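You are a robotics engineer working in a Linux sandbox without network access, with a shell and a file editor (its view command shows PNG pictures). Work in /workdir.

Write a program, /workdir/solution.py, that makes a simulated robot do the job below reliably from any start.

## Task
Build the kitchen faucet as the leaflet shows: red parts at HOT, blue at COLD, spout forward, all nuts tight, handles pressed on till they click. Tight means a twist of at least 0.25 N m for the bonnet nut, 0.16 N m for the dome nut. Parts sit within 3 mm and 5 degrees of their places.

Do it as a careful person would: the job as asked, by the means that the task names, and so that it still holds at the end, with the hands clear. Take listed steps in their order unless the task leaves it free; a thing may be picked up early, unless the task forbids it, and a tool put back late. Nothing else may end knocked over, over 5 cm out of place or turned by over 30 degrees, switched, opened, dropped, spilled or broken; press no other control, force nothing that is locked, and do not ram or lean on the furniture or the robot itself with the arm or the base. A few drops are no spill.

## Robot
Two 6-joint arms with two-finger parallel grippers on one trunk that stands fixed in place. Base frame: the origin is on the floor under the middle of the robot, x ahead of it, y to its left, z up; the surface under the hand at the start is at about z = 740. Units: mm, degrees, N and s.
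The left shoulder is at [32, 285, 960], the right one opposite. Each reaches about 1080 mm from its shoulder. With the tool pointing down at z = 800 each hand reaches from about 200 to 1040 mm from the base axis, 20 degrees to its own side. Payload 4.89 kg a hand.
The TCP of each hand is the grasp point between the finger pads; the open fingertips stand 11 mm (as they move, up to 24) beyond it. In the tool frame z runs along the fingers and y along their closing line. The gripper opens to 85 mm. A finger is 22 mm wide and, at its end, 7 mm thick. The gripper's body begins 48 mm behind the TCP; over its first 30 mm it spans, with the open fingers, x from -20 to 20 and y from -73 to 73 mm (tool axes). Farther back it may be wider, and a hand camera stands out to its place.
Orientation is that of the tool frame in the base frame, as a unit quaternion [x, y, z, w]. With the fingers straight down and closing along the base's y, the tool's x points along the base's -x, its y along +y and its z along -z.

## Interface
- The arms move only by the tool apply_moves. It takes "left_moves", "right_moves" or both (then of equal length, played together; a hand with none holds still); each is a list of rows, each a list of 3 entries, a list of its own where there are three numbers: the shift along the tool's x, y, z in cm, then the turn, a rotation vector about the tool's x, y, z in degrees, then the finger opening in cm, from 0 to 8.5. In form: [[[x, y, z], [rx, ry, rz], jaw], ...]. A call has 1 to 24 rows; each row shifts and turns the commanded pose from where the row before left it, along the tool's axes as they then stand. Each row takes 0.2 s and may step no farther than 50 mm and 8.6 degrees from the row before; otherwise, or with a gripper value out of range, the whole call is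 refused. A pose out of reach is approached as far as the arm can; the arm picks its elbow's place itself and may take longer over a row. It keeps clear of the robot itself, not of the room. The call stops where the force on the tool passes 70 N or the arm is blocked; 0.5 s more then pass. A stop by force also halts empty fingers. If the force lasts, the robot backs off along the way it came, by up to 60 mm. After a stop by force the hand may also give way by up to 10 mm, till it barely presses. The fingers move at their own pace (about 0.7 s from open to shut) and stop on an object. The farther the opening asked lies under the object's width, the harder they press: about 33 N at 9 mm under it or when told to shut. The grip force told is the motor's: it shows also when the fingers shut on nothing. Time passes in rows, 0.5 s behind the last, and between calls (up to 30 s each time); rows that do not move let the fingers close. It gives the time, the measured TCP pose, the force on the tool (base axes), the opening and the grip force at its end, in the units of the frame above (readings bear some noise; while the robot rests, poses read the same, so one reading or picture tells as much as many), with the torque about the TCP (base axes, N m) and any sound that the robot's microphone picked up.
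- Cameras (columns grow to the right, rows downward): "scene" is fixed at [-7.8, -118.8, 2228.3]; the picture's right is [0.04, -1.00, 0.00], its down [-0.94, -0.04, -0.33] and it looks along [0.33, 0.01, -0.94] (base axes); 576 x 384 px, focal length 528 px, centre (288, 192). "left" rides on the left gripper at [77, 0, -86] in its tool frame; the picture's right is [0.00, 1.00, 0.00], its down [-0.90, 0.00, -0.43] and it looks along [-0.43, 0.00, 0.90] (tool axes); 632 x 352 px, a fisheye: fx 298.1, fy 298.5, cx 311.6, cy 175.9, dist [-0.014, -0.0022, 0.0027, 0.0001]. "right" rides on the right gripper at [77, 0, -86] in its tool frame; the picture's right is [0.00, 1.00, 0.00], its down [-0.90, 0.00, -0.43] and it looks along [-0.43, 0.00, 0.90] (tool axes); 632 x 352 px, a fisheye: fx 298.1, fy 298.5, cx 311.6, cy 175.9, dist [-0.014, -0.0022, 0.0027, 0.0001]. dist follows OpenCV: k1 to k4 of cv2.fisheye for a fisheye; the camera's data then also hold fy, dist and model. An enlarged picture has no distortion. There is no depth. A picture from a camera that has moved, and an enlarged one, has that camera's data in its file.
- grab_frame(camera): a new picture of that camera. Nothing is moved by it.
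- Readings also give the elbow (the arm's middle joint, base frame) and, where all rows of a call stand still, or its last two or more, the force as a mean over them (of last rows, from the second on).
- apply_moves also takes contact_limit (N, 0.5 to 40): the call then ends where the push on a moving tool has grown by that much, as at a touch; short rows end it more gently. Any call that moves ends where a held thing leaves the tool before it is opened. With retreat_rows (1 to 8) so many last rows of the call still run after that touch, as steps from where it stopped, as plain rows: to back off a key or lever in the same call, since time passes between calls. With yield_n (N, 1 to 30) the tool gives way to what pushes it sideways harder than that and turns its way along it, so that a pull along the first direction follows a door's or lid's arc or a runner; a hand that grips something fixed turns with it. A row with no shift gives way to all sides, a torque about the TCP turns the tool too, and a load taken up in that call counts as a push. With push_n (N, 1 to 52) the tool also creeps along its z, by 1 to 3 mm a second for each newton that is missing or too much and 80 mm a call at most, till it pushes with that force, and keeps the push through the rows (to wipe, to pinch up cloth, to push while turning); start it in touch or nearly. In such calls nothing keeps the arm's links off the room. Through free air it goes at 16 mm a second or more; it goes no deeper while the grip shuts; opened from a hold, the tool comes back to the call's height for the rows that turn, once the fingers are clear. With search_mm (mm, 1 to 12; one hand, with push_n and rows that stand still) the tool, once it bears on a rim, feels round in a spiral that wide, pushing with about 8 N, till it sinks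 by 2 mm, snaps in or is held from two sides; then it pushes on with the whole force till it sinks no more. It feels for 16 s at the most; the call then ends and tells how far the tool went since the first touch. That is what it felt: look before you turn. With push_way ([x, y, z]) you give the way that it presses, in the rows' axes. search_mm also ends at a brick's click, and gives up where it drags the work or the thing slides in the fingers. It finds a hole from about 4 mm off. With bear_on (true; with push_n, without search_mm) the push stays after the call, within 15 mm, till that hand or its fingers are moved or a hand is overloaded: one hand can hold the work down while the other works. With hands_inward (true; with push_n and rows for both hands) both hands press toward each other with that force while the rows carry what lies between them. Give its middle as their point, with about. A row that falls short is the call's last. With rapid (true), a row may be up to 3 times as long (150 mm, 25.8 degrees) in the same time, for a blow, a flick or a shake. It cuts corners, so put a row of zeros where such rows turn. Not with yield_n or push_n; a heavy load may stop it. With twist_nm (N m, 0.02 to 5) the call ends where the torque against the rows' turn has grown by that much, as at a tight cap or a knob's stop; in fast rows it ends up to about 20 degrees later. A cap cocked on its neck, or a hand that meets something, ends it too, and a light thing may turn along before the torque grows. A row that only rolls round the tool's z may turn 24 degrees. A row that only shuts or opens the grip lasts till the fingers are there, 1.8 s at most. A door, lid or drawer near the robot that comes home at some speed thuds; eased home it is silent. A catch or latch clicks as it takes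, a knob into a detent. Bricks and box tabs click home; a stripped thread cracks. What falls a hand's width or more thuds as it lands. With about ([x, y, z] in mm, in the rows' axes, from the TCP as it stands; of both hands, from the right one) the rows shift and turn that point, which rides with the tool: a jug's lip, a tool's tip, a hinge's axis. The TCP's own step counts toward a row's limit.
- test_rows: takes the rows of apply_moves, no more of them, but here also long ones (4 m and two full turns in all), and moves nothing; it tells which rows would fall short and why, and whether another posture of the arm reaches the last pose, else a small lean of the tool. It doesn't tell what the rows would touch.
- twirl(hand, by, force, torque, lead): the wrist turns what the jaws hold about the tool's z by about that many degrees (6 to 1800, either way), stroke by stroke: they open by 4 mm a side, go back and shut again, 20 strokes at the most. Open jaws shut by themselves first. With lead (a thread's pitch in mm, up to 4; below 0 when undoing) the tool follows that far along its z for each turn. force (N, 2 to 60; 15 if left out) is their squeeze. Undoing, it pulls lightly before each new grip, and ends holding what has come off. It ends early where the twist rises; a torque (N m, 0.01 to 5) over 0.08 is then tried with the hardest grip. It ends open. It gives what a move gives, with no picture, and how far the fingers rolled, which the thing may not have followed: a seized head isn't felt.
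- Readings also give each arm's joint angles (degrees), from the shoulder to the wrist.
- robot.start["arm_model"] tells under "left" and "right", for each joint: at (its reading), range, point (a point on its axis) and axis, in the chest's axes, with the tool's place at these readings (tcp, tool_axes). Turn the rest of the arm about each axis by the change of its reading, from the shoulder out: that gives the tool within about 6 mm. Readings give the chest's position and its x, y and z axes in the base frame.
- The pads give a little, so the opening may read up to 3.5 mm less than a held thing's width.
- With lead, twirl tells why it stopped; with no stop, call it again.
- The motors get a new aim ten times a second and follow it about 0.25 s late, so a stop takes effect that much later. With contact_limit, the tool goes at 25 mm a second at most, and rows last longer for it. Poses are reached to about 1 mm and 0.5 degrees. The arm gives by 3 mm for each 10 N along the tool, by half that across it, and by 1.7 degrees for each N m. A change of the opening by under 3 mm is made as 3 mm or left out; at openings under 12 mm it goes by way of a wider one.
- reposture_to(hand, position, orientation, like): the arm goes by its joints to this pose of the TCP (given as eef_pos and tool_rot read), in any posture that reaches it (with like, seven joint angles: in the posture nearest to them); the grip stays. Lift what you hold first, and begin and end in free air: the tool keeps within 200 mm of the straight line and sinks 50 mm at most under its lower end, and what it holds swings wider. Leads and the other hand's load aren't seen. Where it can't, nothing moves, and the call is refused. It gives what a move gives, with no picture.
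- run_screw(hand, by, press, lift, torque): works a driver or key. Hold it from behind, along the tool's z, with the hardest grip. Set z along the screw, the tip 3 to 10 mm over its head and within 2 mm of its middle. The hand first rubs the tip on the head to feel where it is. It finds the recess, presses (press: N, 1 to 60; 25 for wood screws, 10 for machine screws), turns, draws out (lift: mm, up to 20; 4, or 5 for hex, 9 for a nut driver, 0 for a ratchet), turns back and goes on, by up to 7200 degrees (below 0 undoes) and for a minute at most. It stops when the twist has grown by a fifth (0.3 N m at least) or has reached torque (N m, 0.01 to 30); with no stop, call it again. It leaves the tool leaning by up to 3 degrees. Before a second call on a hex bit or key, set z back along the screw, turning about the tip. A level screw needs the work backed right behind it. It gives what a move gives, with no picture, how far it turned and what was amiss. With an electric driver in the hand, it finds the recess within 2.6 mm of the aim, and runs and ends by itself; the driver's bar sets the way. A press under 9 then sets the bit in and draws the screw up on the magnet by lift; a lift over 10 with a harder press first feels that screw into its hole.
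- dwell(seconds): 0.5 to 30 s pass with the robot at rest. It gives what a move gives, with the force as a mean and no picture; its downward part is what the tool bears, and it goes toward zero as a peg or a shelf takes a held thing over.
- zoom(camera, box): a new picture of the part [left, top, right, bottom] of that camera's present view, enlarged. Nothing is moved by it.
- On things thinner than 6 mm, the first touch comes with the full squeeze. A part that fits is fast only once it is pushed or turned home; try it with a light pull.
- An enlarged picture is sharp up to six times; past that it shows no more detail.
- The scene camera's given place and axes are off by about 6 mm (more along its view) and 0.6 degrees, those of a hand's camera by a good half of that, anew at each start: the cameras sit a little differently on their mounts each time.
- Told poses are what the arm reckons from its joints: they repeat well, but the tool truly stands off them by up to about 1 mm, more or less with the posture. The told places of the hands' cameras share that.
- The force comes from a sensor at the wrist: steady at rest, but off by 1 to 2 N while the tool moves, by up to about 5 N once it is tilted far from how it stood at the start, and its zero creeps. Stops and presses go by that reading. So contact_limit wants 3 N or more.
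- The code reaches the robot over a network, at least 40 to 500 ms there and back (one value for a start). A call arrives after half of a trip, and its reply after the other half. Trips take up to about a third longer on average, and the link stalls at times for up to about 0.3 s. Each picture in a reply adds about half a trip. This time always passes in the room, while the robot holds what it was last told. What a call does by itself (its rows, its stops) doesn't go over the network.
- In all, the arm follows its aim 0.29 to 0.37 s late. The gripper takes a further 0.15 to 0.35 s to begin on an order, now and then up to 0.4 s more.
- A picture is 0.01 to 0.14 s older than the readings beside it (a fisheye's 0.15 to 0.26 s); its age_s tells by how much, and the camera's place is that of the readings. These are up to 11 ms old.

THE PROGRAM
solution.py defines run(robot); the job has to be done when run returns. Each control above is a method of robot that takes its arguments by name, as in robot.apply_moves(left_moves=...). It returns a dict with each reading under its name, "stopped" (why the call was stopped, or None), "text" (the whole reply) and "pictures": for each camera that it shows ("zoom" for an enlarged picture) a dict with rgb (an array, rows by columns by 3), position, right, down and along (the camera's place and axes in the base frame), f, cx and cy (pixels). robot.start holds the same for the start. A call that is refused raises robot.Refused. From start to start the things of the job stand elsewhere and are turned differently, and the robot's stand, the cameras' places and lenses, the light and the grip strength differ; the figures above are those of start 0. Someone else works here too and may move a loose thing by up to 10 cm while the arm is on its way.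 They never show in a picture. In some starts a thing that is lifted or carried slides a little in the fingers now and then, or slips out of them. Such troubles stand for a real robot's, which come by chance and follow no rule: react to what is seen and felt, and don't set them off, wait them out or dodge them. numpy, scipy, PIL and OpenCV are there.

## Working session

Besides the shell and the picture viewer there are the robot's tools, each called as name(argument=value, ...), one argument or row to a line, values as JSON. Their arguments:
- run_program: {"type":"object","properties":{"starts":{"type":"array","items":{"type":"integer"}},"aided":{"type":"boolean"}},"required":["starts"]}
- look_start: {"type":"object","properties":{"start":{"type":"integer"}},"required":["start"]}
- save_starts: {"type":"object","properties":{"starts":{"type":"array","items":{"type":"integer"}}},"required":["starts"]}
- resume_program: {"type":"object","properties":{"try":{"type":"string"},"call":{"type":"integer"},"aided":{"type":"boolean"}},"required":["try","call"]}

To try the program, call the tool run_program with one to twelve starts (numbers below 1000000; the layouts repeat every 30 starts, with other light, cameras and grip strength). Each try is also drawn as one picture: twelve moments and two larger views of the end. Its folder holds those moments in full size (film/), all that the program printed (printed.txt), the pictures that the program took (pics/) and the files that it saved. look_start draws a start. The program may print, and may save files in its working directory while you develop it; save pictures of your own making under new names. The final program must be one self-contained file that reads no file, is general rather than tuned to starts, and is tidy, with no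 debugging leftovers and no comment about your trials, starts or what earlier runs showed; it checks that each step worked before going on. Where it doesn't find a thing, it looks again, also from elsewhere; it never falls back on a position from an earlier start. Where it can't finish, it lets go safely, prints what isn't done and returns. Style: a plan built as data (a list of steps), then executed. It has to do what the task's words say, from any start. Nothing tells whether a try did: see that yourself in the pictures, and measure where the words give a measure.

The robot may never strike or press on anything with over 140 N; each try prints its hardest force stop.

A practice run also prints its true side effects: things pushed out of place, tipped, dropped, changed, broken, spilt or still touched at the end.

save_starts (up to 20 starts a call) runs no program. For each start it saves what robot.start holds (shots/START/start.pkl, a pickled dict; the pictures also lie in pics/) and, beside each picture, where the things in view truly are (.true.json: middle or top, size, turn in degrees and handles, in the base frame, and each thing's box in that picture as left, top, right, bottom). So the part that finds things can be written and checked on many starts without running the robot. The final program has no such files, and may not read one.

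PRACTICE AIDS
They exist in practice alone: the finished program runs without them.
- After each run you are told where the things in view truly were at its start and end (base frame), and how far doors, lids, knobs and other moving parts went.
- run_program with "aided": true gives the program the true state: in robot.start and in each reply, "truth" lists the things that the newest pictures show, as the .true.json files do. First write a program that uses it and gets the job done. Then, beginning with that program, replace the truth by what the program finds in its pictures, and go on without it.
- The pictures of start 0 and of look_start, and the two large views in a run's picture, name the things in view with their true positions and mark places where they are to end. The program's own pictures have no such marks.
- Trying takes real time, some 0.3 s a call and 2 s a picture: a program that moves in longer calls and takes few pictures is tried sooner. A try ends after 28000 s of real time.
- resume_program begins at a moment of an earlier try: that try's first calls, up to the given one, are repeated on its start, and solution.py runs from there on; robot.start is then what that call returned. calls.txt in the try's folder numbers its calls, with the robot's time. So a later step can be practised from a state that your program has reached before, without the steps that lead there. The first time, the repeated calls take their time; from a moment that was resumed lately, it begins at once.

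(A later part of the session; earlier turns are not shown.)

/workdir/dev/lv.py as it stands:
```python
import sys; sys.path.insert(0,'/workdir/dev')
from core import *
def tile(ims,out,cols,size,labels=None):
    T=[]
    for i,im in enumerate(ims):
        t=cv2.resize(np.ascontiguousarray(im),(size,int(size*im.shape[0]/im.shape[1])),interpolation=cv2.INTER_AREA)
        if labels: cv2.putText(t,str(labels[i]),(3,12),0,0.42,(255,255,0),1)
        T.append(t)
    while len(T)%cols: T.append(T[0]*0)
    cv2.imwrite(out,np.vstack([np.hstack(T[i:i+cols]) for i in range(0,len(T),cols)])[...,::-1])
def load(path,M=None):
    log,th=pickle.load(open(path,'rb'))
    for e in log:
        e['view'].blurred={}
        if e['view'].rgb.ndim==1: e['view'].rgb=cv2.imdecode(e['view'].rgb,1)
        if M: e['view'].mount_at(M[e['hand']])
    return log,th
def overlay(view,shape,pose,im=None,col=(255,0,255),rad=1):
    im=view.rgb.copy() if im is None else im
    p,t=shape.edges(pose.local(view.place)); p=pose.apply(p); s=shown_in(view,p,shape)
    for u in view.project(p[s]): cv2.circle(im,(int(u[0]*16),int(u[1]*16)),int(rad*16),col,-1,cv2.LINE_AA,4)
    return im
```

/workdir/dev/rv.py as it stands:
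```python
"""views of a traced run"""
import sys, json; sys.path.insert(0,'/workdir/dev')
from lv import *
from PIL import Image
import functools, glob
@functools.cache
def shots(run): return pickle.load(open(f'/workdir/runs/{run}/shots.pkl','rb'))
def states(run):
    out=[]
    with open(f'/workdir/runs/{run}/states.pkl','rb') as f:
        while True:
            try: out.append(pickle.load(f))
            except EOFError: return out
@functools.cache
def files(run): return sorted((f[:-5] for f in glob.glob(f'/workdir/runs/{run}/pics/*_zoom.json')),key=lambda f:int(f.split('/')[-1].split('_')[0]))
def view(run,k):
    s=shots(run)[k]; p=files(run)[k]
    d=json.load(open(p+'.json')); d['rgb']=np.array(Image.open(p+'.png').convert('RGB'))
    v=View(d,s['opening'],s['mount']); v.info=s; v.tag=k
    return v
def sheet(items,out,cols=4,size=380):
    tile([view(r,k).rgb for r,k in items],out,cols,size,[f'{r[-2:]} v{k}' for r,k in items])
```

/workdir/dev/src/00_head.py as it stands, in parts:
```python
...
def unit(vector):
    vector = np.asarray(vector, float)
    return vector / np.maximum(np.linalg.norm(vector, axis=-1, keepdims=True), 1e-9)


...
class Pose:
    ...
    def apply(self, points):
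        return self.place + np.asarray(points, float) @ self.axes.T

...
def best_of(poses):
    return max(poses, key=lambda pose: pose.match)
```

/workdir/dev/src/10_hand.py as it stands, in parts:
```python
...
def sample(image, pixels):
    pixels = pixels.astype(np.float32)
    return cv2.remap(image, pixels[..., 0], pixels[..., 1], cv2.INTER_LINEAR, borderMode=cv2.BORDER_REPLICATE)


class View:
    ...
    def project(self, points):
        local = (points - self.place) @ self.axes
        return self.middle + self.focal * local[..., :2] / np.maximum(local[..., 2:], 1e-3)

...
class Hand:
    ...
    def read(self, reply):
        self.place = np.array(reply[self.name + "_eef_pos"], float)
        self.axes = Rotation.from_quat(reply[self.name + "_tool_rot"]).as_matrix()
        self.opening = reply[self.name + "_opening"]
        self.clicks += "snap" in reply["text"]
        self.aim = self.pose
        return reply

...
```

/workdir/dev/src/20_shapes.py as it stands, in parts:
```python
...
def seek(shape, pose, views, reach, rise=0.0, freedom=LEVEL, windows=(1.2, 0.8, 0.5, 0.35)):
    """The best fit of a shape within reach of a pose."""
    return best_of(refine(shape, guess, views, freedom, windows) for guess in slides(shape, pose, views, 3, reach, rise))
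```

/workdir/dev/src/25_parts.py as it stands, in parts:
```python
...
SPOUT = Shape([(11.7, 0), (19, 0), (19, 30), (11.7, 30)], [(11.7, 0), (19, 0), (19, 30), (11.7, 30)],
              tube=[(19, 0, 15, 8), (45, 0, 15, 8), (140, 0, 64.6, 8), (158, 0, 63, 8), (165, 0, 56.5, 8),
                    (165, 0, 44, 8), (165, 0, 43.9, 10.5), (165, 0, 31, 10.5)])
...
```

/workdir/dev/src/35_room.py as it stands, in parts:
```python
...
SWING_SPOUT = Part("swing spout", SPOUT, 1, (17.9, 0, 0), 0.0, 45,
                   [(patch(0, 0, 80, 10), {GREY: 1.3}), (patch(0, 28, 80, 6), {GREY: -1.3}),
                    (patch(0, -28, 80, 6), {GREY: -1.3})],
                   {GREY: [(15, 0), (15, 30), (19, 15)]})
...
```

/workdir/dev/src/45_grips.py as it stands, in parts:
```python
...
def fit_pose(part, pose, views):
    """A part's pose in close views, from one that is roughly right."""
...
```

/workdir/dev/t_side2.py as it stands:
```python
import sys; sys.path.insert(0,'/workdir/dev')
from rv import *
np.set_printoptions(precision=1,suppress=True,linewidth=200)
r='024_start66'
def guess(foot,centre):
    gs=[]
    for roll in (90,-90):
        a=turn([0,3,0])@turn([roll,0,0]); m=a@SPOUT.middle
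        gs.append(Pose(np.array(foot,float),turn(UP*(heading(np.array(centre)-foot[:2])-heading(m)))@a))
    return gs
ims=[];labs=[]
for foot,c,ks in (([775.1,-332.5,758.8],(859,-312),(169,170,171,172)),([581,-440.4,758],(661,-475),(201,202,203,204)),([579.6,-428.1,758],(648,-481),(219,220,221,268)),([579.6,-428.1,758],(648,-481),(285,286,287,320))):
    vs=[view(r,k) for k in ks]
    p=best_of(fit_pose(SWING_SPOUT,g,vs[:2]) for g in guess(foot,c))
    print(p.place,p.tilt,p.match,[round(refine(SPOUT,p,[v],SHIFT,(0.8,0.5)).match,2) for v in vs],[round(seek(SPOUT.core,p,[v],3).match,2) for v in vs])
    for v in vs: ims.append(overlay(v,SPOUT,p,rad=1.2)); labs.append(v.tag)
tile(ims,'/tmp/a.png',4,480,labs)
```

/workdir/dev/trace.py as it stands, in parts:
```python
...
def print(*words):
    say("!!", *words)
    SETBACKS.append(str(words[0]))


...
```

View /tmp/a.png

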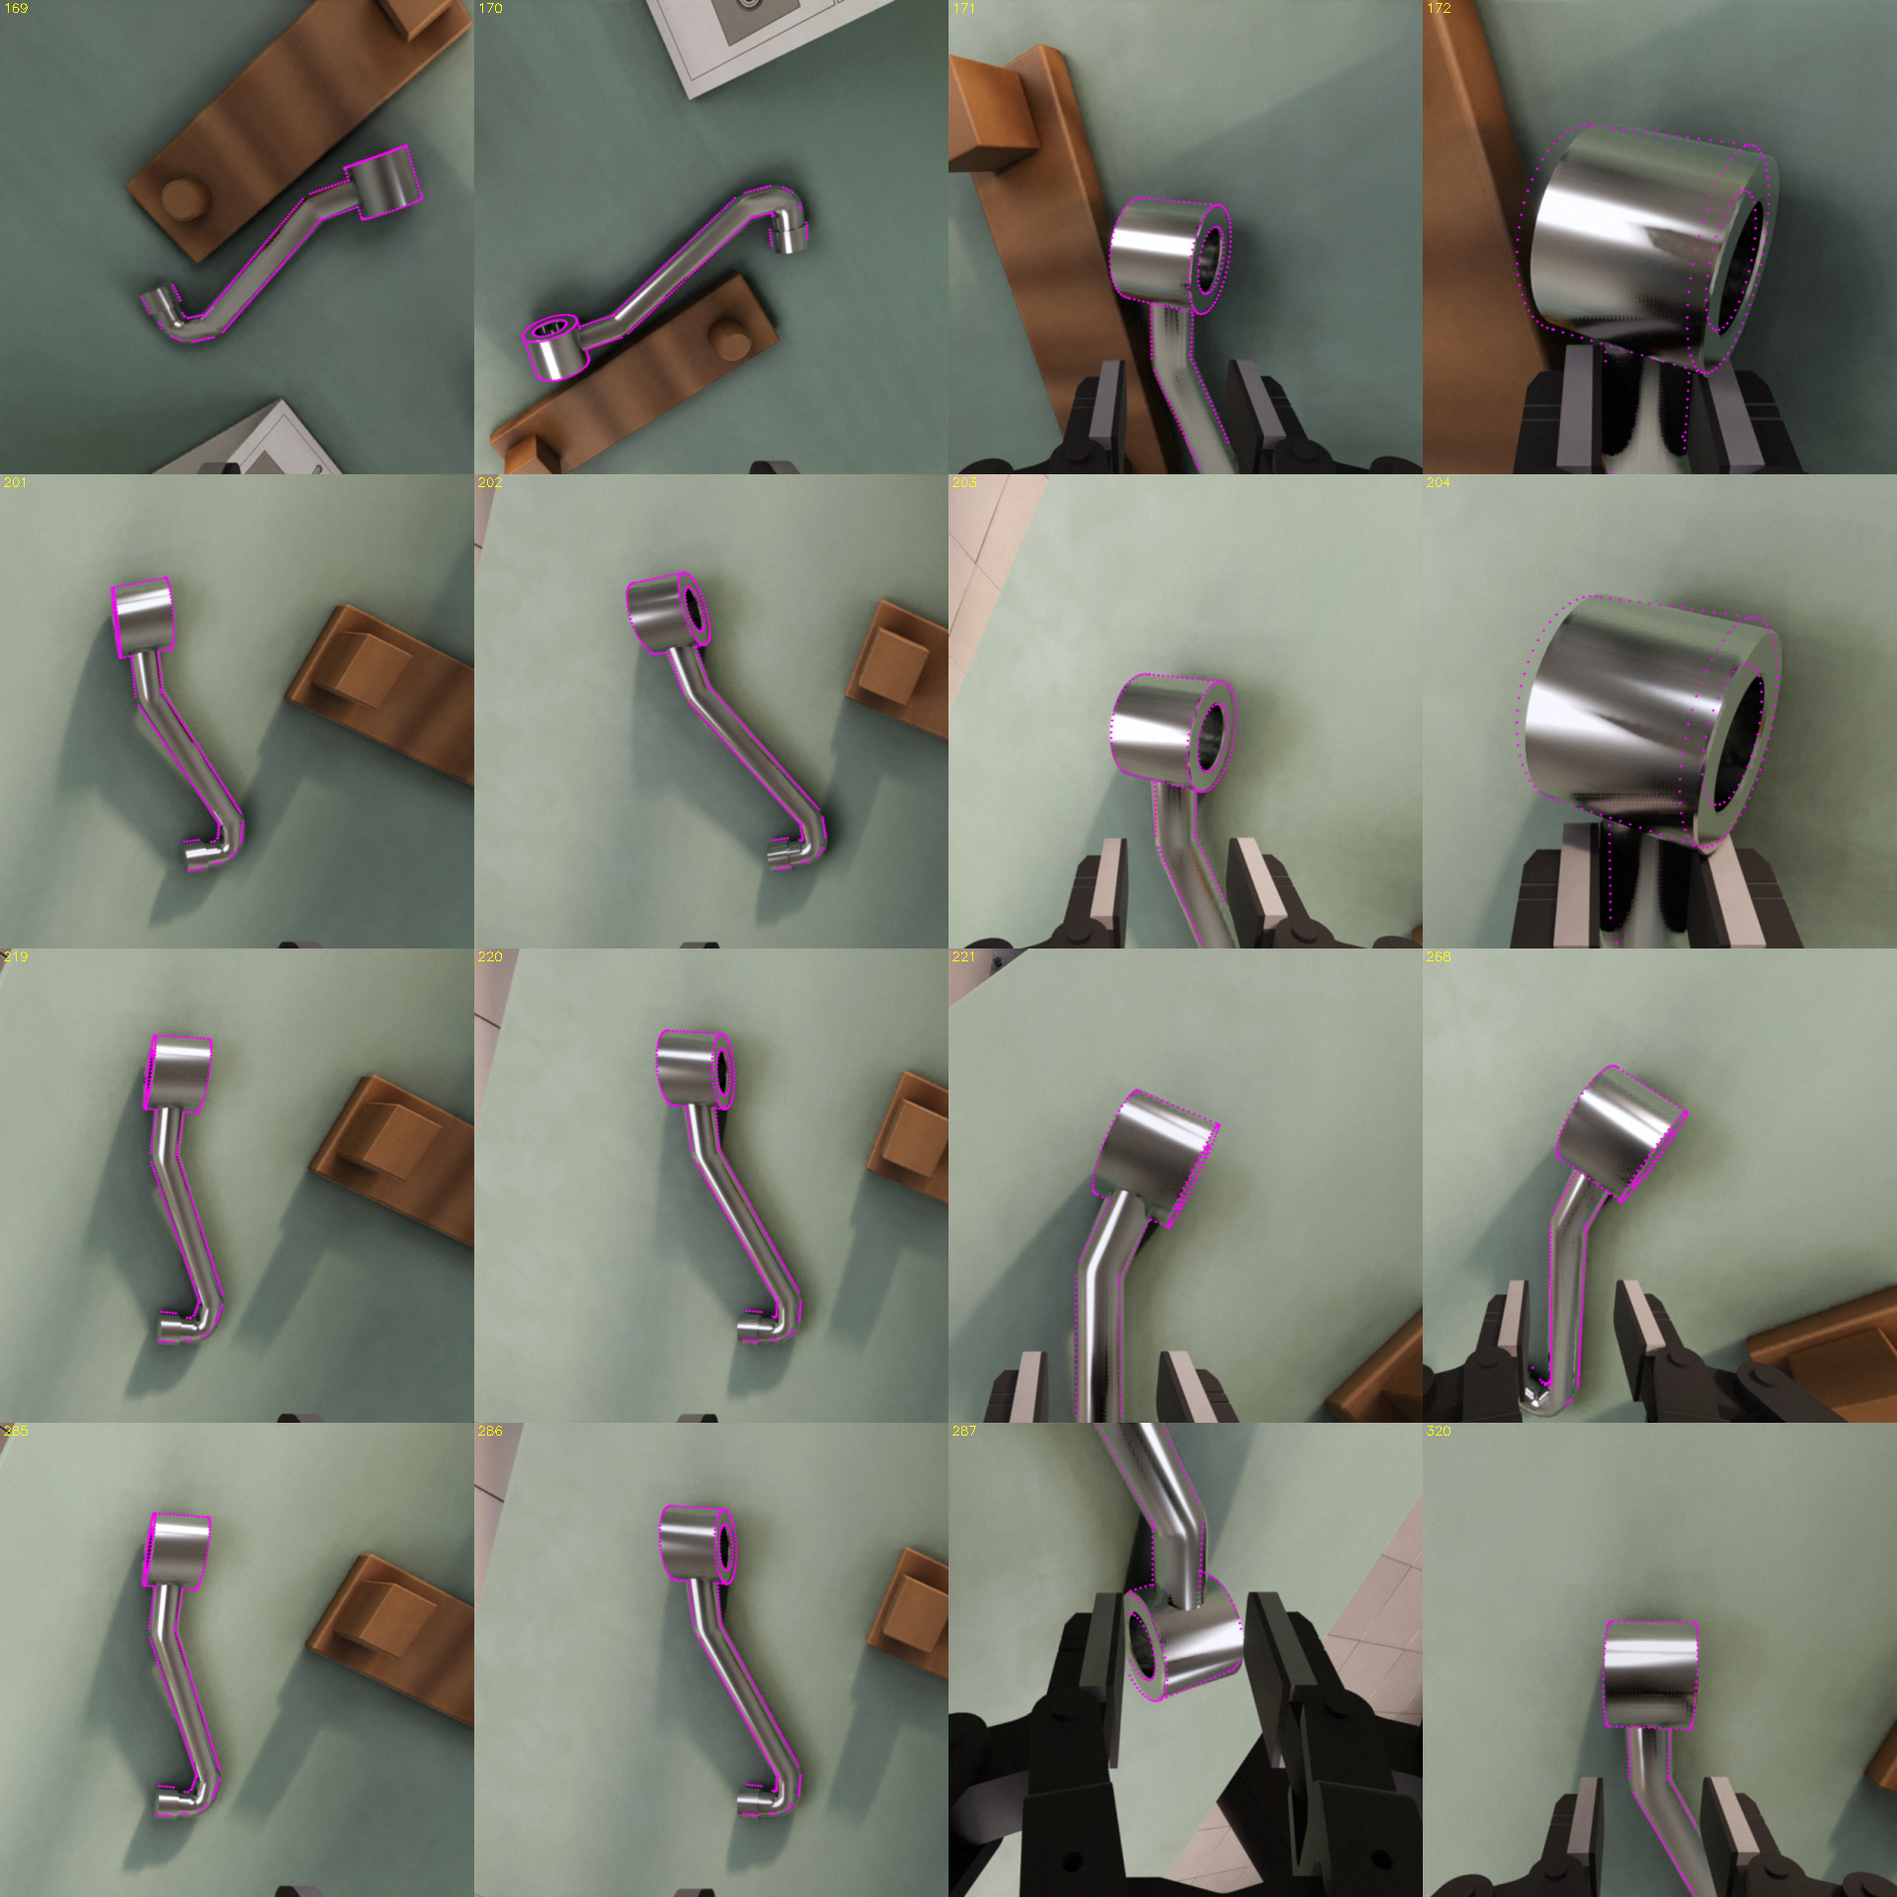

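```bash
cd /workdir; cat > dev/t_side3.py <<'EOF'
exec(open('/workdir/dev/t_side2.py').read().split('ims=[]')[0])
ims=[]
for foot,c,ks in (([775.1,-332.5,758.8],(859,-312),(169,170)),([581,-440.4,758],(661,-475),(201,202)),([579.6,-428.1,758],(648,-481),(219,220))):
    vs=[view(r,k) for k in ks]
    p=best_of(fit_pose(SWING_SPOUT,g,vs[:2]) for g in guess(foot,c))
    x,z=np.meshgrid(np.arange(-25,185,0.125),np.arange(85,-10,-0.125))
    v=vs[0]
    im=sample(v.rgb,v.project(p.apply(np.stack([x,0*x,z],-1))))
    im=(255*(im/255.)**0.7).astype(np.uint8)
    for a,b in zip(SPOUT.tube,SPOUT.tube[1:]):
        d=unit(b[[0,2]]-a[[0,2]]); n=np.array([-d[1],d[0]])
        for s in (1,-1):
            for t in np.linspace(0,1,8):
                q=(a+t*(b-a)); q=q[[0,2]]+s*n*q[3]
                cv2.circle(im,(int((q[0]+25)*8),int((85-q[1])*8)),2,(255,0,255),-1)
    ims.append(im)
tile(ims,'/tmp/a.png',1,1500)
EOF
python3 dev/t_side3.py
```

```text
(no output)
```

View /tmp/a.png

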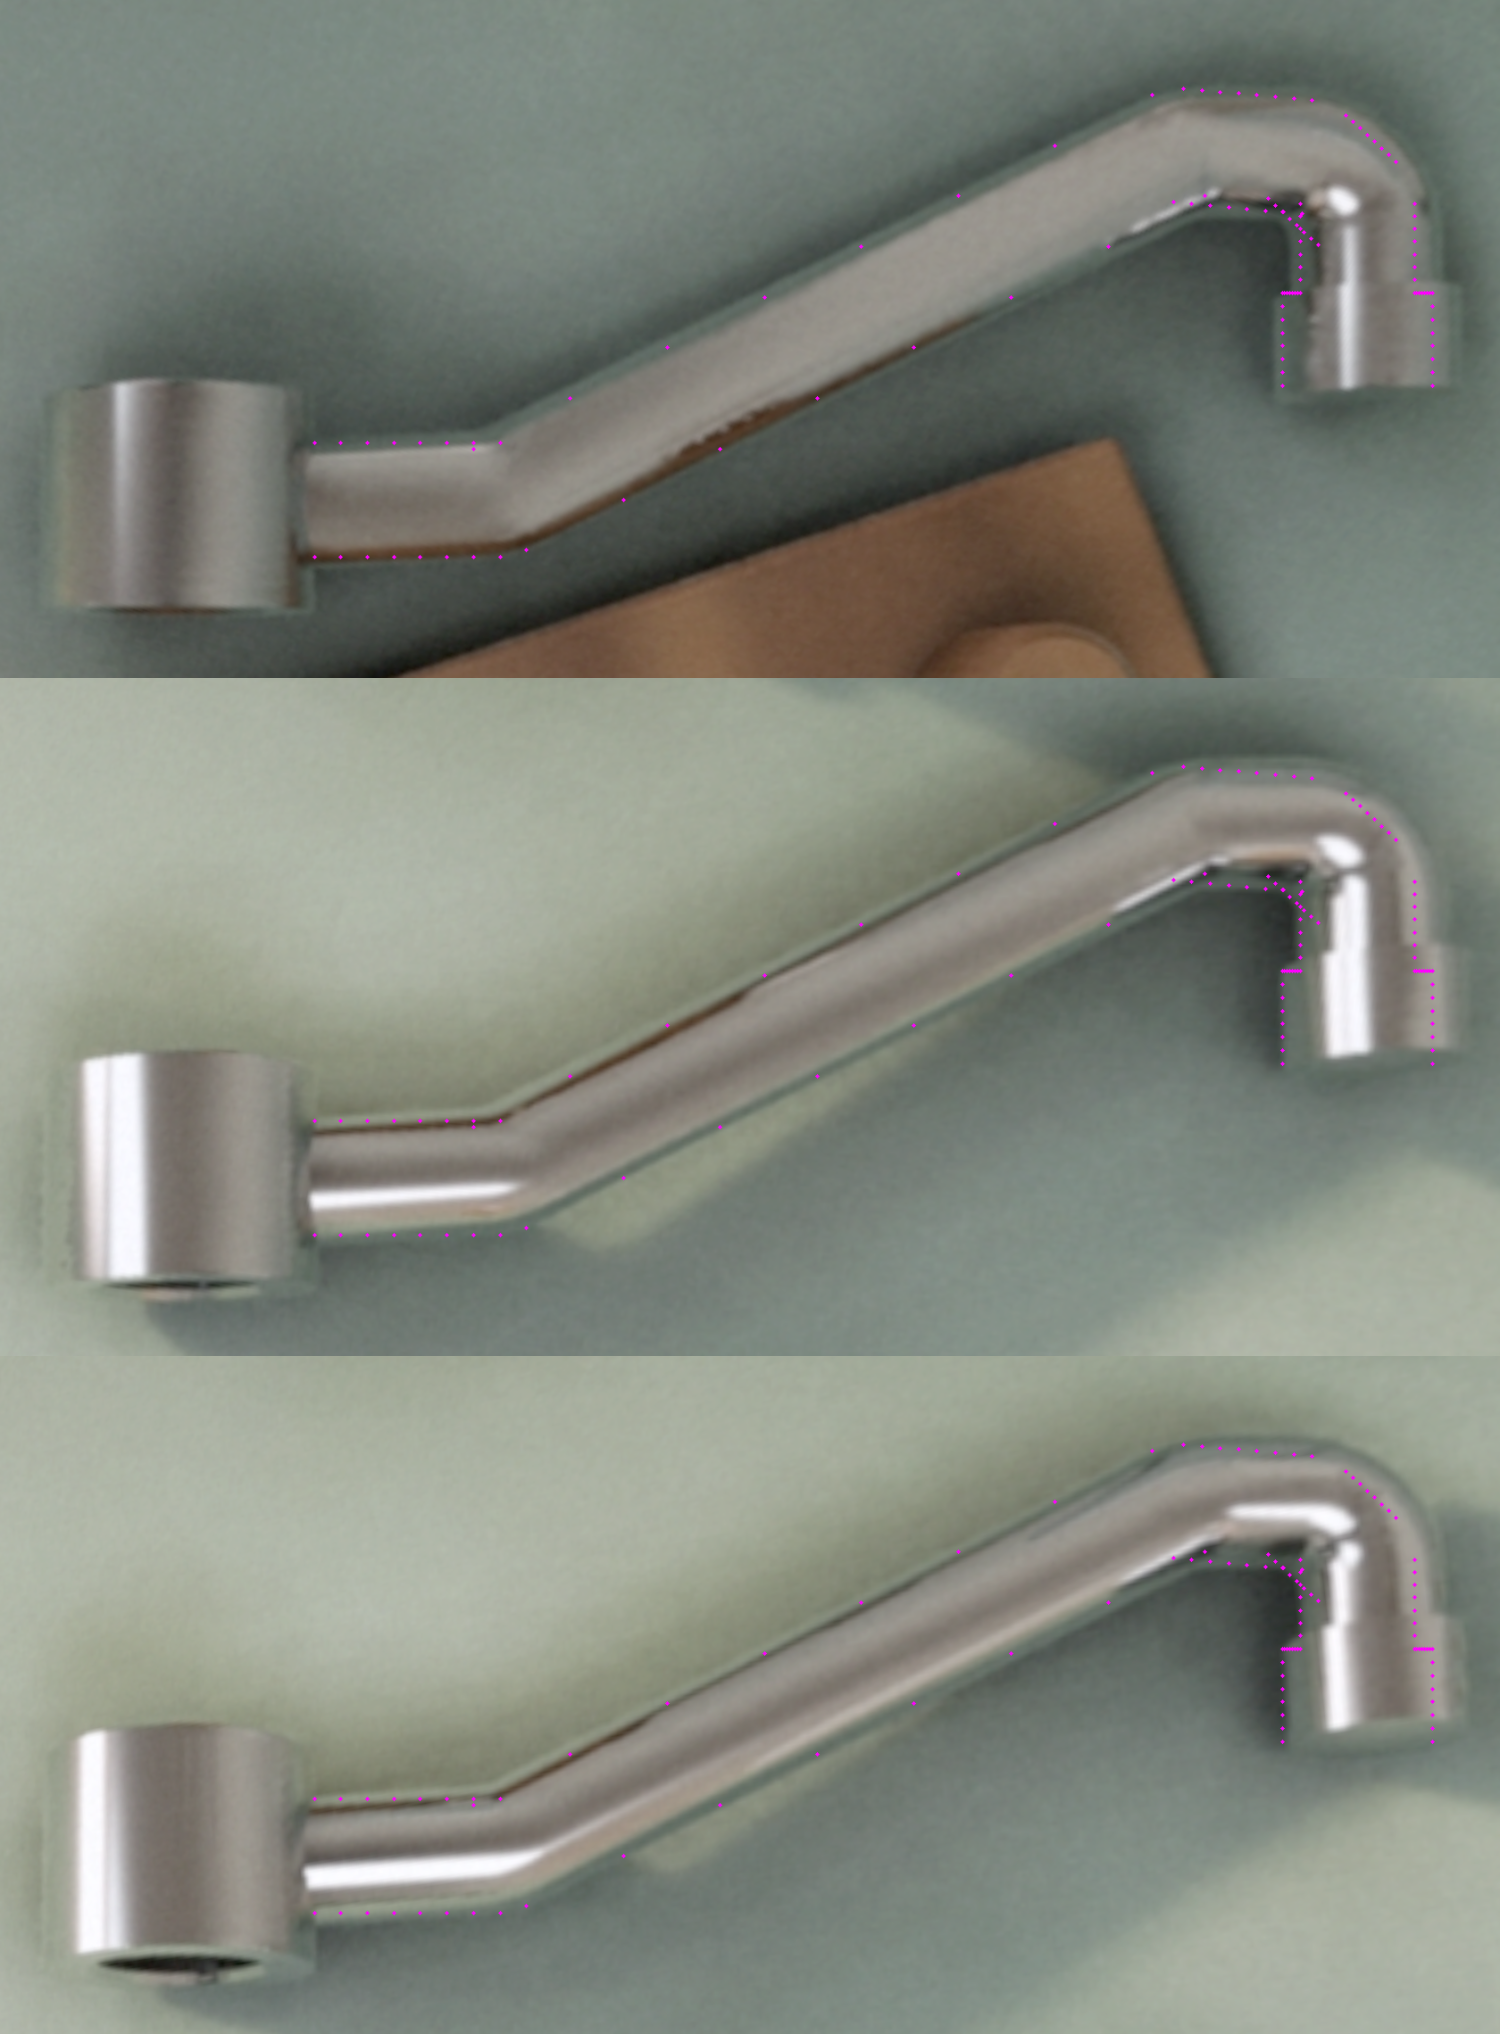

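```bash
cd /workdir; cat dev/pairs.py; python3 -c "
import json,glob
for s in (0,6,9,11):
    for t in json.load(open(glob.glob(f'shots/{s}/pics/*scene.true.json')[0])) if isinstance(json.load(open(glob.glob(f'shots/{s}/pics/*scene.true.json')[0])),list) else json.load(open(glob.glob(f'shots/{s}/pics/*scene.true.json')[0]))['things']:
        if 'spout' in t['name']: print(s,t)
"; for s in 60 61 62 63 65 72; do echo == $s; grep -v test: runs/024_start$s/log.txt | awk '/== mount the swing/{p=1} /== mount the slip ring/{p=0} /== aim|== see/{p=1} /== try/{p=0} p' | grep -v chart | cut -c1-150 ; done
```

```text
"""stereo inspections in traced runs: run, step title, view numbers, fitted place, truth"""
import sys,re; sys.path.insert(0,'/workdir/dev')
from rv import *
import os
def logname(run): return f'/workdir/runs/{run}/'+('log.txt' if os.path.exists(f'/workdir/runs/{run}/log.txt') else 'printed.txt')
def vec(s): return np.array(s.replace(',',' ').split(),float)
def records(run):
    out=[]; title=None; L=open(logname(run)).read().split('\n')
    for i,l in enumerate(L):
        if '] == ' in l: title=l.split('== ')[1]; nth=sum(('== '+title) in x for x in L[:i])
        m=re.search(r'(fit|swing) \[(.*?)\] tilt (\S+) m (\S+) .*v(\d+),(\d+)',l)
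        if m:
            nxt=[x for x in L[i+1:i+4] if 'inspect' in x or 'sits' in x or 'straddle' in x]
            t=re.search(r'true \[(.*?)\] tilt (\S+)',nxt[0]) if nxt else None
            kind='sits' if nxt and 'sits' in nxt[0] else 'inspect' if nxt and 'inspect' in nxt[0] else 'work'
            out.append(dict(run=run,title=title,nth=nth,place=vec(m[2]),tilt=float(m[3]),match=float(m[4]),views=(int(m[5]),int(m[6])),kind=kind,
                            true=vec(t[1]) if t else None,true_tilt=float(t[2]) if t else None,said=bool(nxt) and 'sits True' in nxt[0]))
    return out
0 {'name': 'swing spout', 'centre': [669.0, -508.0, 775.0], 'size': [38.0, 195.0, 78.0], 'yaw': 0.0, 'tilt': 17, 'foot_top_z': [708.0, 841.0]}
0 {'name': 'spout rest', 'centre': [620.0, -428.0, 763.0], 'size': [60.0, 215.0, 46.0], 'yaw': -105.0, 'tilt': 0, 'foot_top_z': [740.0, 786.0], 'box': [375, 125, 406, 193]}
6 {'name': 'swing spout', 'centre': [859.0, -312.0, 755.0], 'size': [38.0, 195.0, 78.0], 'yaw': 168.0, 'tilt': 90, 'foot_top_z': [731.0, 779.0], 'box': [366, 75, 400, 140]}
9 {'name': 'swing spout', 'centre': [406.0, -369.0, 755.0], 'size': [38.0, 195.0, 78.0], 'yaw': 137.0, 'tilt': 96, 'foot_top_z': [729.0, 781.0], 'box': [414, 158, 444, 232]}
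9 {'name': 'spout rest', 'centre': [475.0, -410.0, 763.0], 'size': [60.0, 215.0, 46.0], 'yaw': -80.0, 'tilt': 0, 'foot_top_z': [740.0, 786.0], 'box': [421, 135, 459, 213]}
11 {'name': 'swing spout', 'centre': [456.0, -535.0, 768.0], 'size': [38.0, 195.0, 78.0], 'yaw': -85.0, 'tilt': 24, 'foot_top_z': [706.0, 830.0], 'box': [407, 123, 456, 183]}
11 {'name': 'spout rest', 'centre': [529.0, -471.0, 763.0], 'size': [60.0, 215.0, 46.0], 'yaw': -99.0, 'tilt': 0, 'foot_top_z': [740.0, 786.0], 'box': [378, 110, 422, 177]}
== 60
[949s c577] == mount the swing spout at POST
[960s c584]    fit [ 668.1 -422.1  758.8] tilt 17.1 m 0.78 v169,170 
[960s c584]   inspect [ 668.1 -422.1  758.8] tilt 17.1 m 0.78 true [669.0, -508.0, 775.0] tilt 17 
[970s c588]    last [ 667.8 -422.2  758.8] tilt 17.1 m 0.89 moved 0.2 v171 
[975s c591]   straddle right [ 667.6 -422.3  758.4] tilt 16.6 m 0.32 tool [ 671.  -490.2  778.6] yaw -88 tilt 17 jaw 32 v171 
[977s c593]   grasp open 18.0 held [60.   1.9 39. ] m 0.82 slant 1 able ['left', 'right'] 
[994s c600]    fixture [550.2  -6.3 790. ] tilt 0.0 m 0.93 moved 1.5 v173 
[994s c600]   seat [550.2  -6.3 790. ] yaw 178 v173 
[997s c602]    watch [549.8  -5.1 839.7] tilt 3.7 m 1.00 held [59.5  0.5 40.1] v174 
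[998s c604]    watch [550.4  -6.3 841. ] tilt 0.6 m 1.00 held [59.9  0.8 40.6] v175 
[1003s c607]    watch [549.8  -6.1 823.9] tilt 1.0 m 0.98 held [59.4  1.  39.8] v176 
[1006s c609]    watch [550.2  -6.4 793.4] tilt 0.5 m 0.99 held [59.8  0.9 40.1] v177 
[1006s c609]   lower ok [550.2  -6.4 793.4] 
[1014s c617]    sits? [549.6  -6.7 793.7] tilt 0.0 m 0.68 raw 0.68 v178,179 
[1014s c617]   sits True true [470.0, -1.0, 829.0] tilt 3 
[1204s c700] == aim the spout forward
[1210s c706]    swing [549.7  -5.4 795.5] tilt 0.8 m 0.41 off -7.3 v203,204 
[1210s c706] !! aim the spout forward: the spout is not seen on its post
[1271s c754]    swing [550.3  -5.5 796.7] tilt 2.4 m 0.56 off -8.1 v217,218 
[1290s c766]    swing [551.   -5.9 794.7] tilt 1.7 m 0.53 off -0.8 v219,220 
[1322s c784] == see that the spout has stayed forward
[1328s c790]    swing [551.2  -5.8 791.2] tilt 0.3 m 0.53 off -0.1 v226,227 
[1340s c795] !! The faucet is built.
== 61
[897s c514] == mount the swing spout at POST
[907s c521]    fit [ 442.1 -291.9  757.5] tilt 17.4 m 0.70 v151,152 
[907s c521]   inspect [ 442.1 -291.9  757.5] tilt 17.4 m 0.70 true [358.0, -317.0, 775.0] tilt 17 
[918s c525]    last [ 440.6 -292.2  757.5] tilt 17.4 m 0.65 moved 1.5 v153 
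[922s c526]   straddle right [ 441.2 -291.8  758.4] tilt 18.0 m 0.19 tool [ 406.9 -301.6  779.7] yaw -162 tilt 5 jaw 32 v153 
[923s c528]   grasp open 17.6 held [35.2  0.6 22.7] m 0.79 slant 15 able ['left', 'right'] 
[939s c535]    fixture [514.8  99.9 790. ] tilt 0.0 m 0.94 moved 1.1 v155 
[939s c535]   seat [514.8  99.9 790. ] yaw 179 v155 
[941s c537]    watch [513.9  99.8 840.2] tilt 1.0 m 0.89 held [34.4  0.7 24.1] v156 
[947s c540]    watch [514.9  99.6 800.4] tilt 0.4 m 0.89 held [34.6  0.7 22.6] v157 
[949s c542]    watch [515.   99.7 798.5] tilt 0.8 m 0.93 held [34.8  0.7 22.6] v158 
[950s c544]    watch [512.1  98.8 791.6] tilt 1.4 m 0.91 held [32.6  1.5 25.2] v159 
[950s c544]   lower ok [512.1  98.8 791.6] 
[958s c552]    sits? [514.1  99.2 792.9] tilt 0.0 m 0.61 raw 0.61 v160,161 
[958s c552]   sits True true [435.0, 101.0, 829.0] tilt 3 
[1246s c703] == aim the spout forward
[1252s c709]    swing [514.7  98.  794.7] tilt 2.2 m 0.51 off -10.1 v205,206 
[1274s c721]    swing [513.8  99.4 796.1] tilt 2.1 m 0.45 off 1.1 v207,208 
[1294s c733]    swing [513.8  99.2 795.9] tilt 2.0 m 0.49 off 1.0 v209,210 
[1327s c751] == see that the spout has stayed forward
[1333s c757]    swing [514.3  99.2 795.9] tilt 2.0 m 0.50 off 0.9 v216,217 
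[1344s c762] !! The faucet is built.
== 62
[1012s c619] == mount the swing spout at POST
[1023s c626]    fit [ 629.7 -370.9  743. ] tilt 11.5 m 0.76 v178,179 
[1023s c626]   inspect [ 629.7 -370.9  743. ] tilt 11.5 m 0.76 true [551.0, -338.0, 766.0] tilt 12 
[1030s c629]    last [ 629.7 -370.2  743. ] tilt 11.5 m 0.94 moved 0.7 v180 
[1035s c631]   straddle right [ 629.6 -370.7  742.7] tilt 11.2 m 0.34 tool [ 567.2 -346.7  773. ] yaw 157 tilt 12 jaw 32 v180 
[1037s c633]   grasp open 18.0 held [59.6  0.3 43. ] m 0.92 slant 1 able ['left', 'right'] 
[1044s c638]    fixture [544.1  70.5 790. ] tilt 0.0 m 0.96 moved 1.3 v182 
[1044s c638]   seat [544.1  70.5 790. ] yaw 180 v182 
[1047s c640]    watch [543.6  69.7 840.2] tilt 0.7 m 0.99 held [58.8  0.4 44.1] v183 
[1053s c643]    watch [544.2  69.8 794.5] tilt 1.3 m 1.00 held [58.9  0.9 44.1] v184 
[1053s c643]   lower ok [544.2  69.8 794.5] 
[1060s c651]    sits? [543.5  70.6 793.9] tilt 0.0 m 0.72 raw 0.72 v185,186 
[1060s c651]   sits True true [464.0, 72.0, 829.0] tilt 3 
[1250s c732] == aim the spout forward
[1255s c738]    swing [543.3  68.9 792.5] tilt 1.1 m 0.43 off -9.1 v210,211 
[1276s c750]    swing [543.   69.9 794.3] tilt 2.1 m 0.42 off 1.1 v212,213 
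[1276s c750] !! aim the spout forward: the spout is not seen on its post
[1337s c798]    swing [544.6  70.  796.2] tilt 1.8 m 0.53 off -0.8 v226,227 
[1380s c816] == see that the spout has stayed forward
[1386s c822]    swing [545.1  69.2 796. ] tilt 1.9 m 0.55 off -0.9 v233,234 
[1398s c827] !! The faucet is built.
== 63
[860s c505] == mount the swing spout at POST
[871s c512]    fit [ 551.9 -396.6  757.1] tilt 13.4 m 0.72 v149,150 
[871s c512]   inspect [ 551.9 -396.6  757.1] tilt 13.4 m 0.72 true [521.0, -476.0, 775.0] tilt 17 
[882s c516]    last [ 551.5 -396.3  757.1] tilt 13.4 m 0.78 moved 0.5 v151 
[887s c519]   straddle right [ 550.6 -396.4  756.9] tilt 12.6 m 0.37 tool [ 529.9 -460.6  781.5] yaw -108 tilt 13 jaw 32 v151 
[889s c521]   grasp open 18.0 held [60.9  1.2 39. ] m 0.27 slant 2 able ['left', 'right'] 
[907s c528]    fixture [515.6 -49.8 790. ] tilt 0.0 m 0.92 moved 0.2 v153 
[907s c528]   seat [515.6 -49.8 790. ] yaw -179 v153 
[909s c530]    watch [512.4 -52.  840.2] tilt 3.4 m 0.86 held [57.7  3.2 39.8] v154 
[911s c532]    watch [516.  -49.8 841.2] tilt 0.9 m 0.81 held [57.7  3.7 39.9] v155 
[914s c535]    watch [514.9 -49.9 835.9] tilt 0.9 m 0.86 held [57.3  3.2 39.5] v156 
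[916s c537]    watch [514.1 -49.  836.4] tilt 3.2 m 0.85 held [56.4  2.6 39.3] v157 
[916s c537]   lower STUCK [514.1 -49.  836.4] 
[919s c540]    watch [517.1 -50.3 839.5] tilt 2.0 m 0.81 held [57.5  3.2 39.3] v158 
[921s c542]    watch [516.  -50.3 839.8] tilt 1.3 m 0.84 held [57.6  3.5 39.4] v159 
[924s c545]    watch [515.7 -49.9 837. ] tilt 0.6 m 0.83 held [57.6  3.6 39.2] v160 
[926s c547]    watch [515.6 -49.6 836.9] tilt 0.3 m 0.82 held [57.4  3.6 39.1] v161 
[926s c547]   lower STUCK [515.6 -49.6 836.9] 
[929s c550]    watch [515.5 -49.4 838.9] tilt 0.4 m 0.81 held [57.2  3.3 39.4] v162 
[932s c553]    watch [517.2 -49.8 837.2] tilt 0.8 m 0.85 held [57.8  3.8 39. ] v163 
[934s c555]    watch [517.1 -49.8 837.2] tilt 1.0 m 0.81 held [58.1  3.9 38.7] v164 
[934s c555]   lower STUCK [517.1 -49.8 837.2] 
[937s c558]    watch [514.6 -48.4 839. ] tilt 3.1 m 0.82 held [58.   2.4 39. ] v165 
[939s c560]    watch [514.5 -50.7 840.1] tilt 1.6 m 0.85 held [57.5  3.2 38.9] v166 
[942s c563]    watch [515.3 -50.7 836.1] tilt 1.3 m 0.81 held [57.8  3.6 38.4] v167 
[944s c565]    watch [515.6 -51.6 836. ] tilt 2.8 m 0.82 held [58.2  4.3 38.2] v168 
[944s c565]   lower STUCK [515.6 -51.6 836. ] 
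[947s c568]    watch [514.9 -49.2 838.7] tilt 0.9 m 0.80 held [57.5  4.1 38.6] v169 
[950s c571]    watch [515.2 -48.7 838.8] tilt 1.3 m 0.77 held [57.1  3.6 36.4] v170 
[950s c571]   lower STUCK [515.2 -48.7 838.8] 
[954s c574]    watch [514.3 -49.  838.7] tilt 2.8 m 0.82 held [56.   2.7 36.2] v171 
[956s c576]    watch [515.7 -51.4 839. ] tilt 2.7 m 0.73 held [56.   4.1 36.9] v172 
[957s c578]    watch [516.6 -50.6 840.1] tilt 2.0 m 0.75 held [57.   4.3 36.7] v173 
[960s c581]    watch [515.3 -50.6 837.9] tilt 0.6 m 0.71 held [56.8  4.3 36.6] v174 
[960s c581]   lower STUCK [515.3 -50.6 837.9] 
[964s c584]    watch [516.5 -49.1 839.3] tilt 0.6 m 0.73 held [57.   4.2 36.3] v175 
[967s c587]    watch [516.8 -49.8 838.6] tilt 1.1 m 0.74 held [57.4  4.8 36.3] v176 
[967s c587]   lower STUCK [516.8 -49.8 838.6] 
[970s c590]    watch [515.  -51.7 839.3] tilt 2.4 m 0.73 held [57.5  5.5 36.2] v177 
[972s c592]    watch [514.3 -49.  838. ] tilt 3.2 m 0.78 held [57.1  3.7 37.2] v178 
[974s c594]    watch [514.7 -52.2 839.7] tilt 2.6 m 0.73 held [57.6  5.  36.1] v179 
[977s c597]    watch [515.1 -49.  837.4] tilt 3.1 m 0.78 held [57.7  3.7 37. ] v180 
[978s c599]    watch [513.9 -48.7 837.9] tilt 4.3 m 0.75 held [56.5  3.5 36.3] v181 
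[978s c599]   lower STUCK [513.9 -48.7 837.9] 
[982s c602]    watch [516.2 -51.8 839.3] tilt 2.8 m 0.75 held [56.6  4.3 36. ] v182 
[984s c604]    watch [517.2 -51.9 839.6] tilt 2.5 m 0.74 held [57.2  5.6 35.7] v183 
[986s c606]    watch [516.5 -52.2 838.7] tilt 2.4 m 0.75 held [56.8  6.6 35.6] v184 
[989s c609]    watch [517.1 -51.7 838.8] tilt 1.4 m 0.72 held [57.   7.3 36. ] v185 
[989s c609]   lower STUCK [517.1 -51.7 838.8] 
[992s c612]    watch [514.5 -48.1 838.9] tilt 0.2 m 0.68 held [57.2  7.  36.5] v186 
[995s c615]    watch [514.4 -48.3 838.9] tilt 0.1 m 0.70 held [57.1  7.  36. ] v187 
[995s c615]   lower STUCK [514.4 -48.3 838.9] 
[997s c616] !! mount the swing spout at POST: the swing spout does not go onto its seat
[1010s c624]   set down [ 373.2 -372.3  765.4] tilt 11.2 m 0.70 tool tilt 14 yaw 100 
[1073s c670]    sits? [513.6 -49.  788.9] tilt 0.0 m 0.31 raw 0.31 v200,201 
[1073s c670]    sits? [513.4 -49.1 790. ] tilt 1.5 m 0.32 raw 0.32 v200,201 
[1080s c676]    fit [510.4 -59.7 784.1] tilt 27.4 m 0.30 v202,203 
[1080s c676]   inspect [510.4 -59.7 784.1] tilt 27.4 m 0.30 true [367.0, -291.0, 766.0] tilt 12 
[1080s c676]   sits False true [367.0, -291.0, 766.0] tilt 12 
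[1089s c682]    fit [ 385.  -375.   741.4] tilt 12.2 m 0.74 v204,205 
[1089s c682]   inspect [ 385.  -375.   741.4] tilt 12.2 m 0.74 true [367.0, -291.0, 766.0] tilt 12 
[1097s c685]    last [ 384.3 -374.5  741.4] tilt 12.2 m 0.79 moved 0.8 v206 
[1102s c688]   straddle right [ 383.9 -374.7  742.4] tilt 12.0 m 0.36 tool [ 369.1 -298.4  771.3] yaw 100 tilt 12 jaw 32 v206 
[1104s c690]   grasp open 18.0 held [69.7 -1.1 44.4] m 0.80 slant 1 able ['left', 'right'] 
[1112s c695]    fixture [515.9 -49.8 790. ] tilt 0.0 m 0.91 moved 1.9 v208 
[1112s c695]   seat [515.9 -49.8 790. ] yaw 180 v208 
[1115s c697]    watch [518.  -51.2 842.9] tilt 2.4 m 1.00 held [71.3 -0.6 42.5] v209 
[1116s c699]    watch [515.4 -50.2 841. ] tilt 0.7 m 0.99 held [71.4 -0.2 42.3] v210 
[1122s c702]    watch [515.4 -51.  792.6] tilt 3.4 m 1.00 held [71.2  1.6 42.7] v211 
[1122s c702]   lower ok [515.4 -51.  792.6] 
[1131s c710]    sits? [514.9 -49.7 793.9] tilt 0.0 m 0.64 raw 0.64 v212,213 
[1131s c710]   sits True true [435.0, -50.0, 829.0] tilt 3 
[1321s c791] == aim the spout forward
[1327s c797]    swing [516.2 -50.5 794.7] tilt 3.4 m 0.53 off -9.2 v237,238 
[1349s c809]    swing [515.2 -51.4 792.5] tilt 1.3 m 0.47 off -0.3 v239,240 
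[1382s c827] == see that the spout has stayed forward
[1388s c833]    swing [515.3 -51.2 794. ] tilt 1.5 m 0.48 off -1.5 v246,247 
[1409s c845]    swing [514.7 -48.9 796.3] tilt 1.7 m 0.50 off 0.1 v248,249 
[1423s c851] !! The faucet is built.
== 65
[909s c557] == mount the swing spout at POST
[920s c564]    fit [ 543.1 -432.8  758.6] tilt 17.3 m 0.76 v157,158 
[920s c564]   inspect [ 543.1 -432.8  758.6] tilt 17.3 m 0.76 true [513.0, -515.0, 774.0] tilt 17 
[930s c568]    last [ 543.5 -433.2  758.6] tilt 17.3 m 0.91 moved 0.6 v159 
[934s c569]   straddle right [ 543.4 -433.2  757.2] tilt 16.2 m 0.23 tool [ 521.3 -498.3  778.2] yaw -110 tilt 17 jaw 32 v159 
[935s c571]   grasp open 17.9 held [59.5  1.4 40.1] m 0.83 slant 1 able ['left', 'right'] 
[956s c579]    fixture [458.3 -12.1 790. ] tilt 0.0 m 0.97 moved 1.8 v161 
[956s c579]   seat [458.3 -12.1 790. ] yaw -177 v161 
[959s c581]    watch [457.4 -11.  840.5] tilt 3.0 m 0.99 held [58.8  0.2 40.2] v162 
[960s c583]    watch [458.8 -12.  841.4] tilt 0.9 m 0.99 held [58.9  0.3 40.4] v163 
[966s c586]    watch [457.7 -11.9 794.8] tilt 1.8 m 0.98 held [58.  -0.2 40.6] v164 
[966s c586]   lower ok [457.7 -11.9 794.8] 
[974s c594]    sits? [457.4 -12.4 793.4] tilt 0.0 m 0.71 raw 0.71 v165,166 
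[974s c594]   sits True true [380.0, -15.0, 829.0] tilt 3 
[1158s c674] == aim the spout forward
[1164s c680]    swing [459.  -12.2 794.5] tilt 0.6 m 0.51 off -11.6 v190,191 
[1184s c692]    swing [459.6 -12.6 792.2] tilt 0.9 m 0.51 off -1.3 v192,193 
[1204s c704]    swing [459.8 -13.  792.5] tilt 1.5 m 0.51 off -0.7 v194,195 
[1236s c722] == see that the spout has stayed forward
[1242s c728]    swing [459.3 -12.1 794.1] tilt 0.5 m 0.53 off -0.6 v201,202 
[1253s c733] !! The faucet is built.
== 72
[911s c562] == mount the swing spout at POST
[922s c569]    fit [ 370.2 -542.8  742.9] tilt 10.7 m 0.80 v160,161 
[922s c569]   inspect [ 370.2 -542.8  742.9] tilt 10.7 m 0.80 true [451.0, -518.0, 766.0] tilt 12 
[928s c572]    last [ 369.8 -542.6  742.9] tilt 10.7 m 0.83 moved 0.5 v162 
[932s c573]   straddle right [ 369.9 -542.4  741.9] tilt 10.6 m 0.38 tool [ 433.4 -524.1  769.2] yaw 17 tilt 11 jaw 32 v162 
[933s c575]   grasp open 17.9 held [59.4  0.4 39.3] m 0.93 slant 0 able ['left', 'right'] 
[945s c581]    fixture [506.3 -43.9 790. ] tilt 0.0 m 0.95 moved 0.8 v164 
[945s c581]   seat [506.3 -43.9 790. ] yaw 170 v164 
[948s c583]    watch [506.  -43.2 840.3] tilt 0.3 m 1.00 held [59.3 -0.6 39.7] v165 
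[951s c586]    watch [506.  -44.7 824.7] tilt 1.7 m 0.99 held [58.7  0.4 39.4] v166 
[953s c588]    watch [505.9 -44.5 824.7] tilt 1.7 m 1.00 held [58.7  0.3 39.2] v167 
[953s c588]   lower STUCK [505.9 -44.5 824.7] 
[956s c591]    watch [507.4 -43.3 827.8] tilt 2.3 m 0.97 held [59.4 -0.6 39.1] v168 
[958s c593]    watch [506.5 -44.  827.7] tilt 0.3 m 0.95 held [59.5 -0.6 39.1] v169 
[961s c596]    watch [505.6 -43.8 824.1] tilt 1.5 m 0.97 held [58.6 -0.8 39.4] v170 
[964s c598]    watch [506.2 -43.8 795.2] tilt 0.5 m 0.99 held [59.3 -0.6 38. ] v171 
[964s c598]   lower ok [506.2 -43.8 795.2] 
[971s c606]    sits? [505.7 -44.2 794. ] tilt 0.0 m 0.66 raw 0.66 v172,173 
[971s c606]   sits True true [428.0, -31.0, 829.0] tilt 3 
[1155s c688] == aim the spout forward
[1160s c694]    swing [504.4 -42.6 793.4] tilt 1.0 m 0.44 off -9.8 v198,199 
[1181s c706]    swing [505.  -42.6 794.6] tilt 0.5 m 0.44 off -1.0 v200,201 
[1212s c724] == see that the spout has stayed forward
[1218s c730]    swing [504.7 -42.4 794.4] tilt 1.1 m 0.45 off -2.3 v207,208 
[1237s c742]    swing [504.8 -43.4 793.8] tilt 1.3 m 0.50 off -1.5 v209,210 
[1256s c754]    swing [505.1 -43.7 793.6] tilt 2.0 m 0.47 off -1.2 v211,212 
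[1269s c760] !! The faucet is built.
```

```bash
cd /workdir; cat > dev/t_side4.py <<'EOF'
exec(open('/workdir/dev/t_side2.py').read().split('ims=[]')[0])
ims=[]
x,z=np.meshgrid(np.arange(-25,185,0.125),np.arange(85,-10,-0.125))
YAW=np.eye(6)[[0,1,5]]
for foot,c,kss in (([775.1,-332.5,759],(859,-312),[(169,170)]),([581,-440.4,759],(661,-475),[(187,188),(201,202)]),([579.6,-428.1,759],(648,-481),[(205,206),(219,220),(238,239),(266,267),(318,319)])):
  for ks in kss:
    vs=[view(r,k) for k in ks]
    p=best_of(seek(SPOUT,g,vs,6,0,YAW,(3,2,1.2)) for g in guess(foot,c))
    print(p.place,p.tilt,p.match)
    for v in vs:
        im=sample(v.rgb,v.project(p.apply(np.stack([x,0*x,z],-1)))).astype(np.float32)
        g=np.sqrt(cv2.GaussianBlur(im,(0,0),2)+10)
        e=np.linalg.norm(np.gradient(g,axis=(0,1)),axis=(0,3)); ims.append(e/(e+0.04))
im=np.mean(ims,0); im=np.dstack([(255*im/im.max()).astype(np.uint8)]*3)
for xx in range(-20,185,10):
    for zz in range(0,85,10): cv2.circle(im,(int((xx+25)*8),int((85-zz)*8)),2,(255,0,0) if xx%50 or zz%50 else (0,255,0),-1)
cv2.imwrite('/tmp/a.png',im[...,::-1])
EOF
python3 dev/t_side4.py; python3 -c "
import sys; sys.path.insert(0,'dev')
from rv import *
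r='024_start63'
sheet([(r,k) for k in (149,150,151,152,154,160,175,187)],'/tmp/b.png',4,400)"
```

```text
[ 774.5 -332.8  759. ] 89.99999999999999 0.8342239641570458
[ 581.5 -440.3  759. ] 89.99999999999999 0.8478784602975061
[ 581.3 -440.4  759. ] 89.99999999999999 0.8667839891370548
[ 578.5 -429.   759. ] 89.99999999999999 0.821178734378369
[ 578.7 -428.9  759. ] 89.99999999999999 0.8600314956287304
[ 578.5 -428.8  759. ] 89.99999999999999 0.8512210965512098
[ 578.7 -428.7  759. ] 89.99999999999999 0.8746193767910936
[ 578.9 -429.   759. ] 89.99999999999999 0.8339026123319084
```

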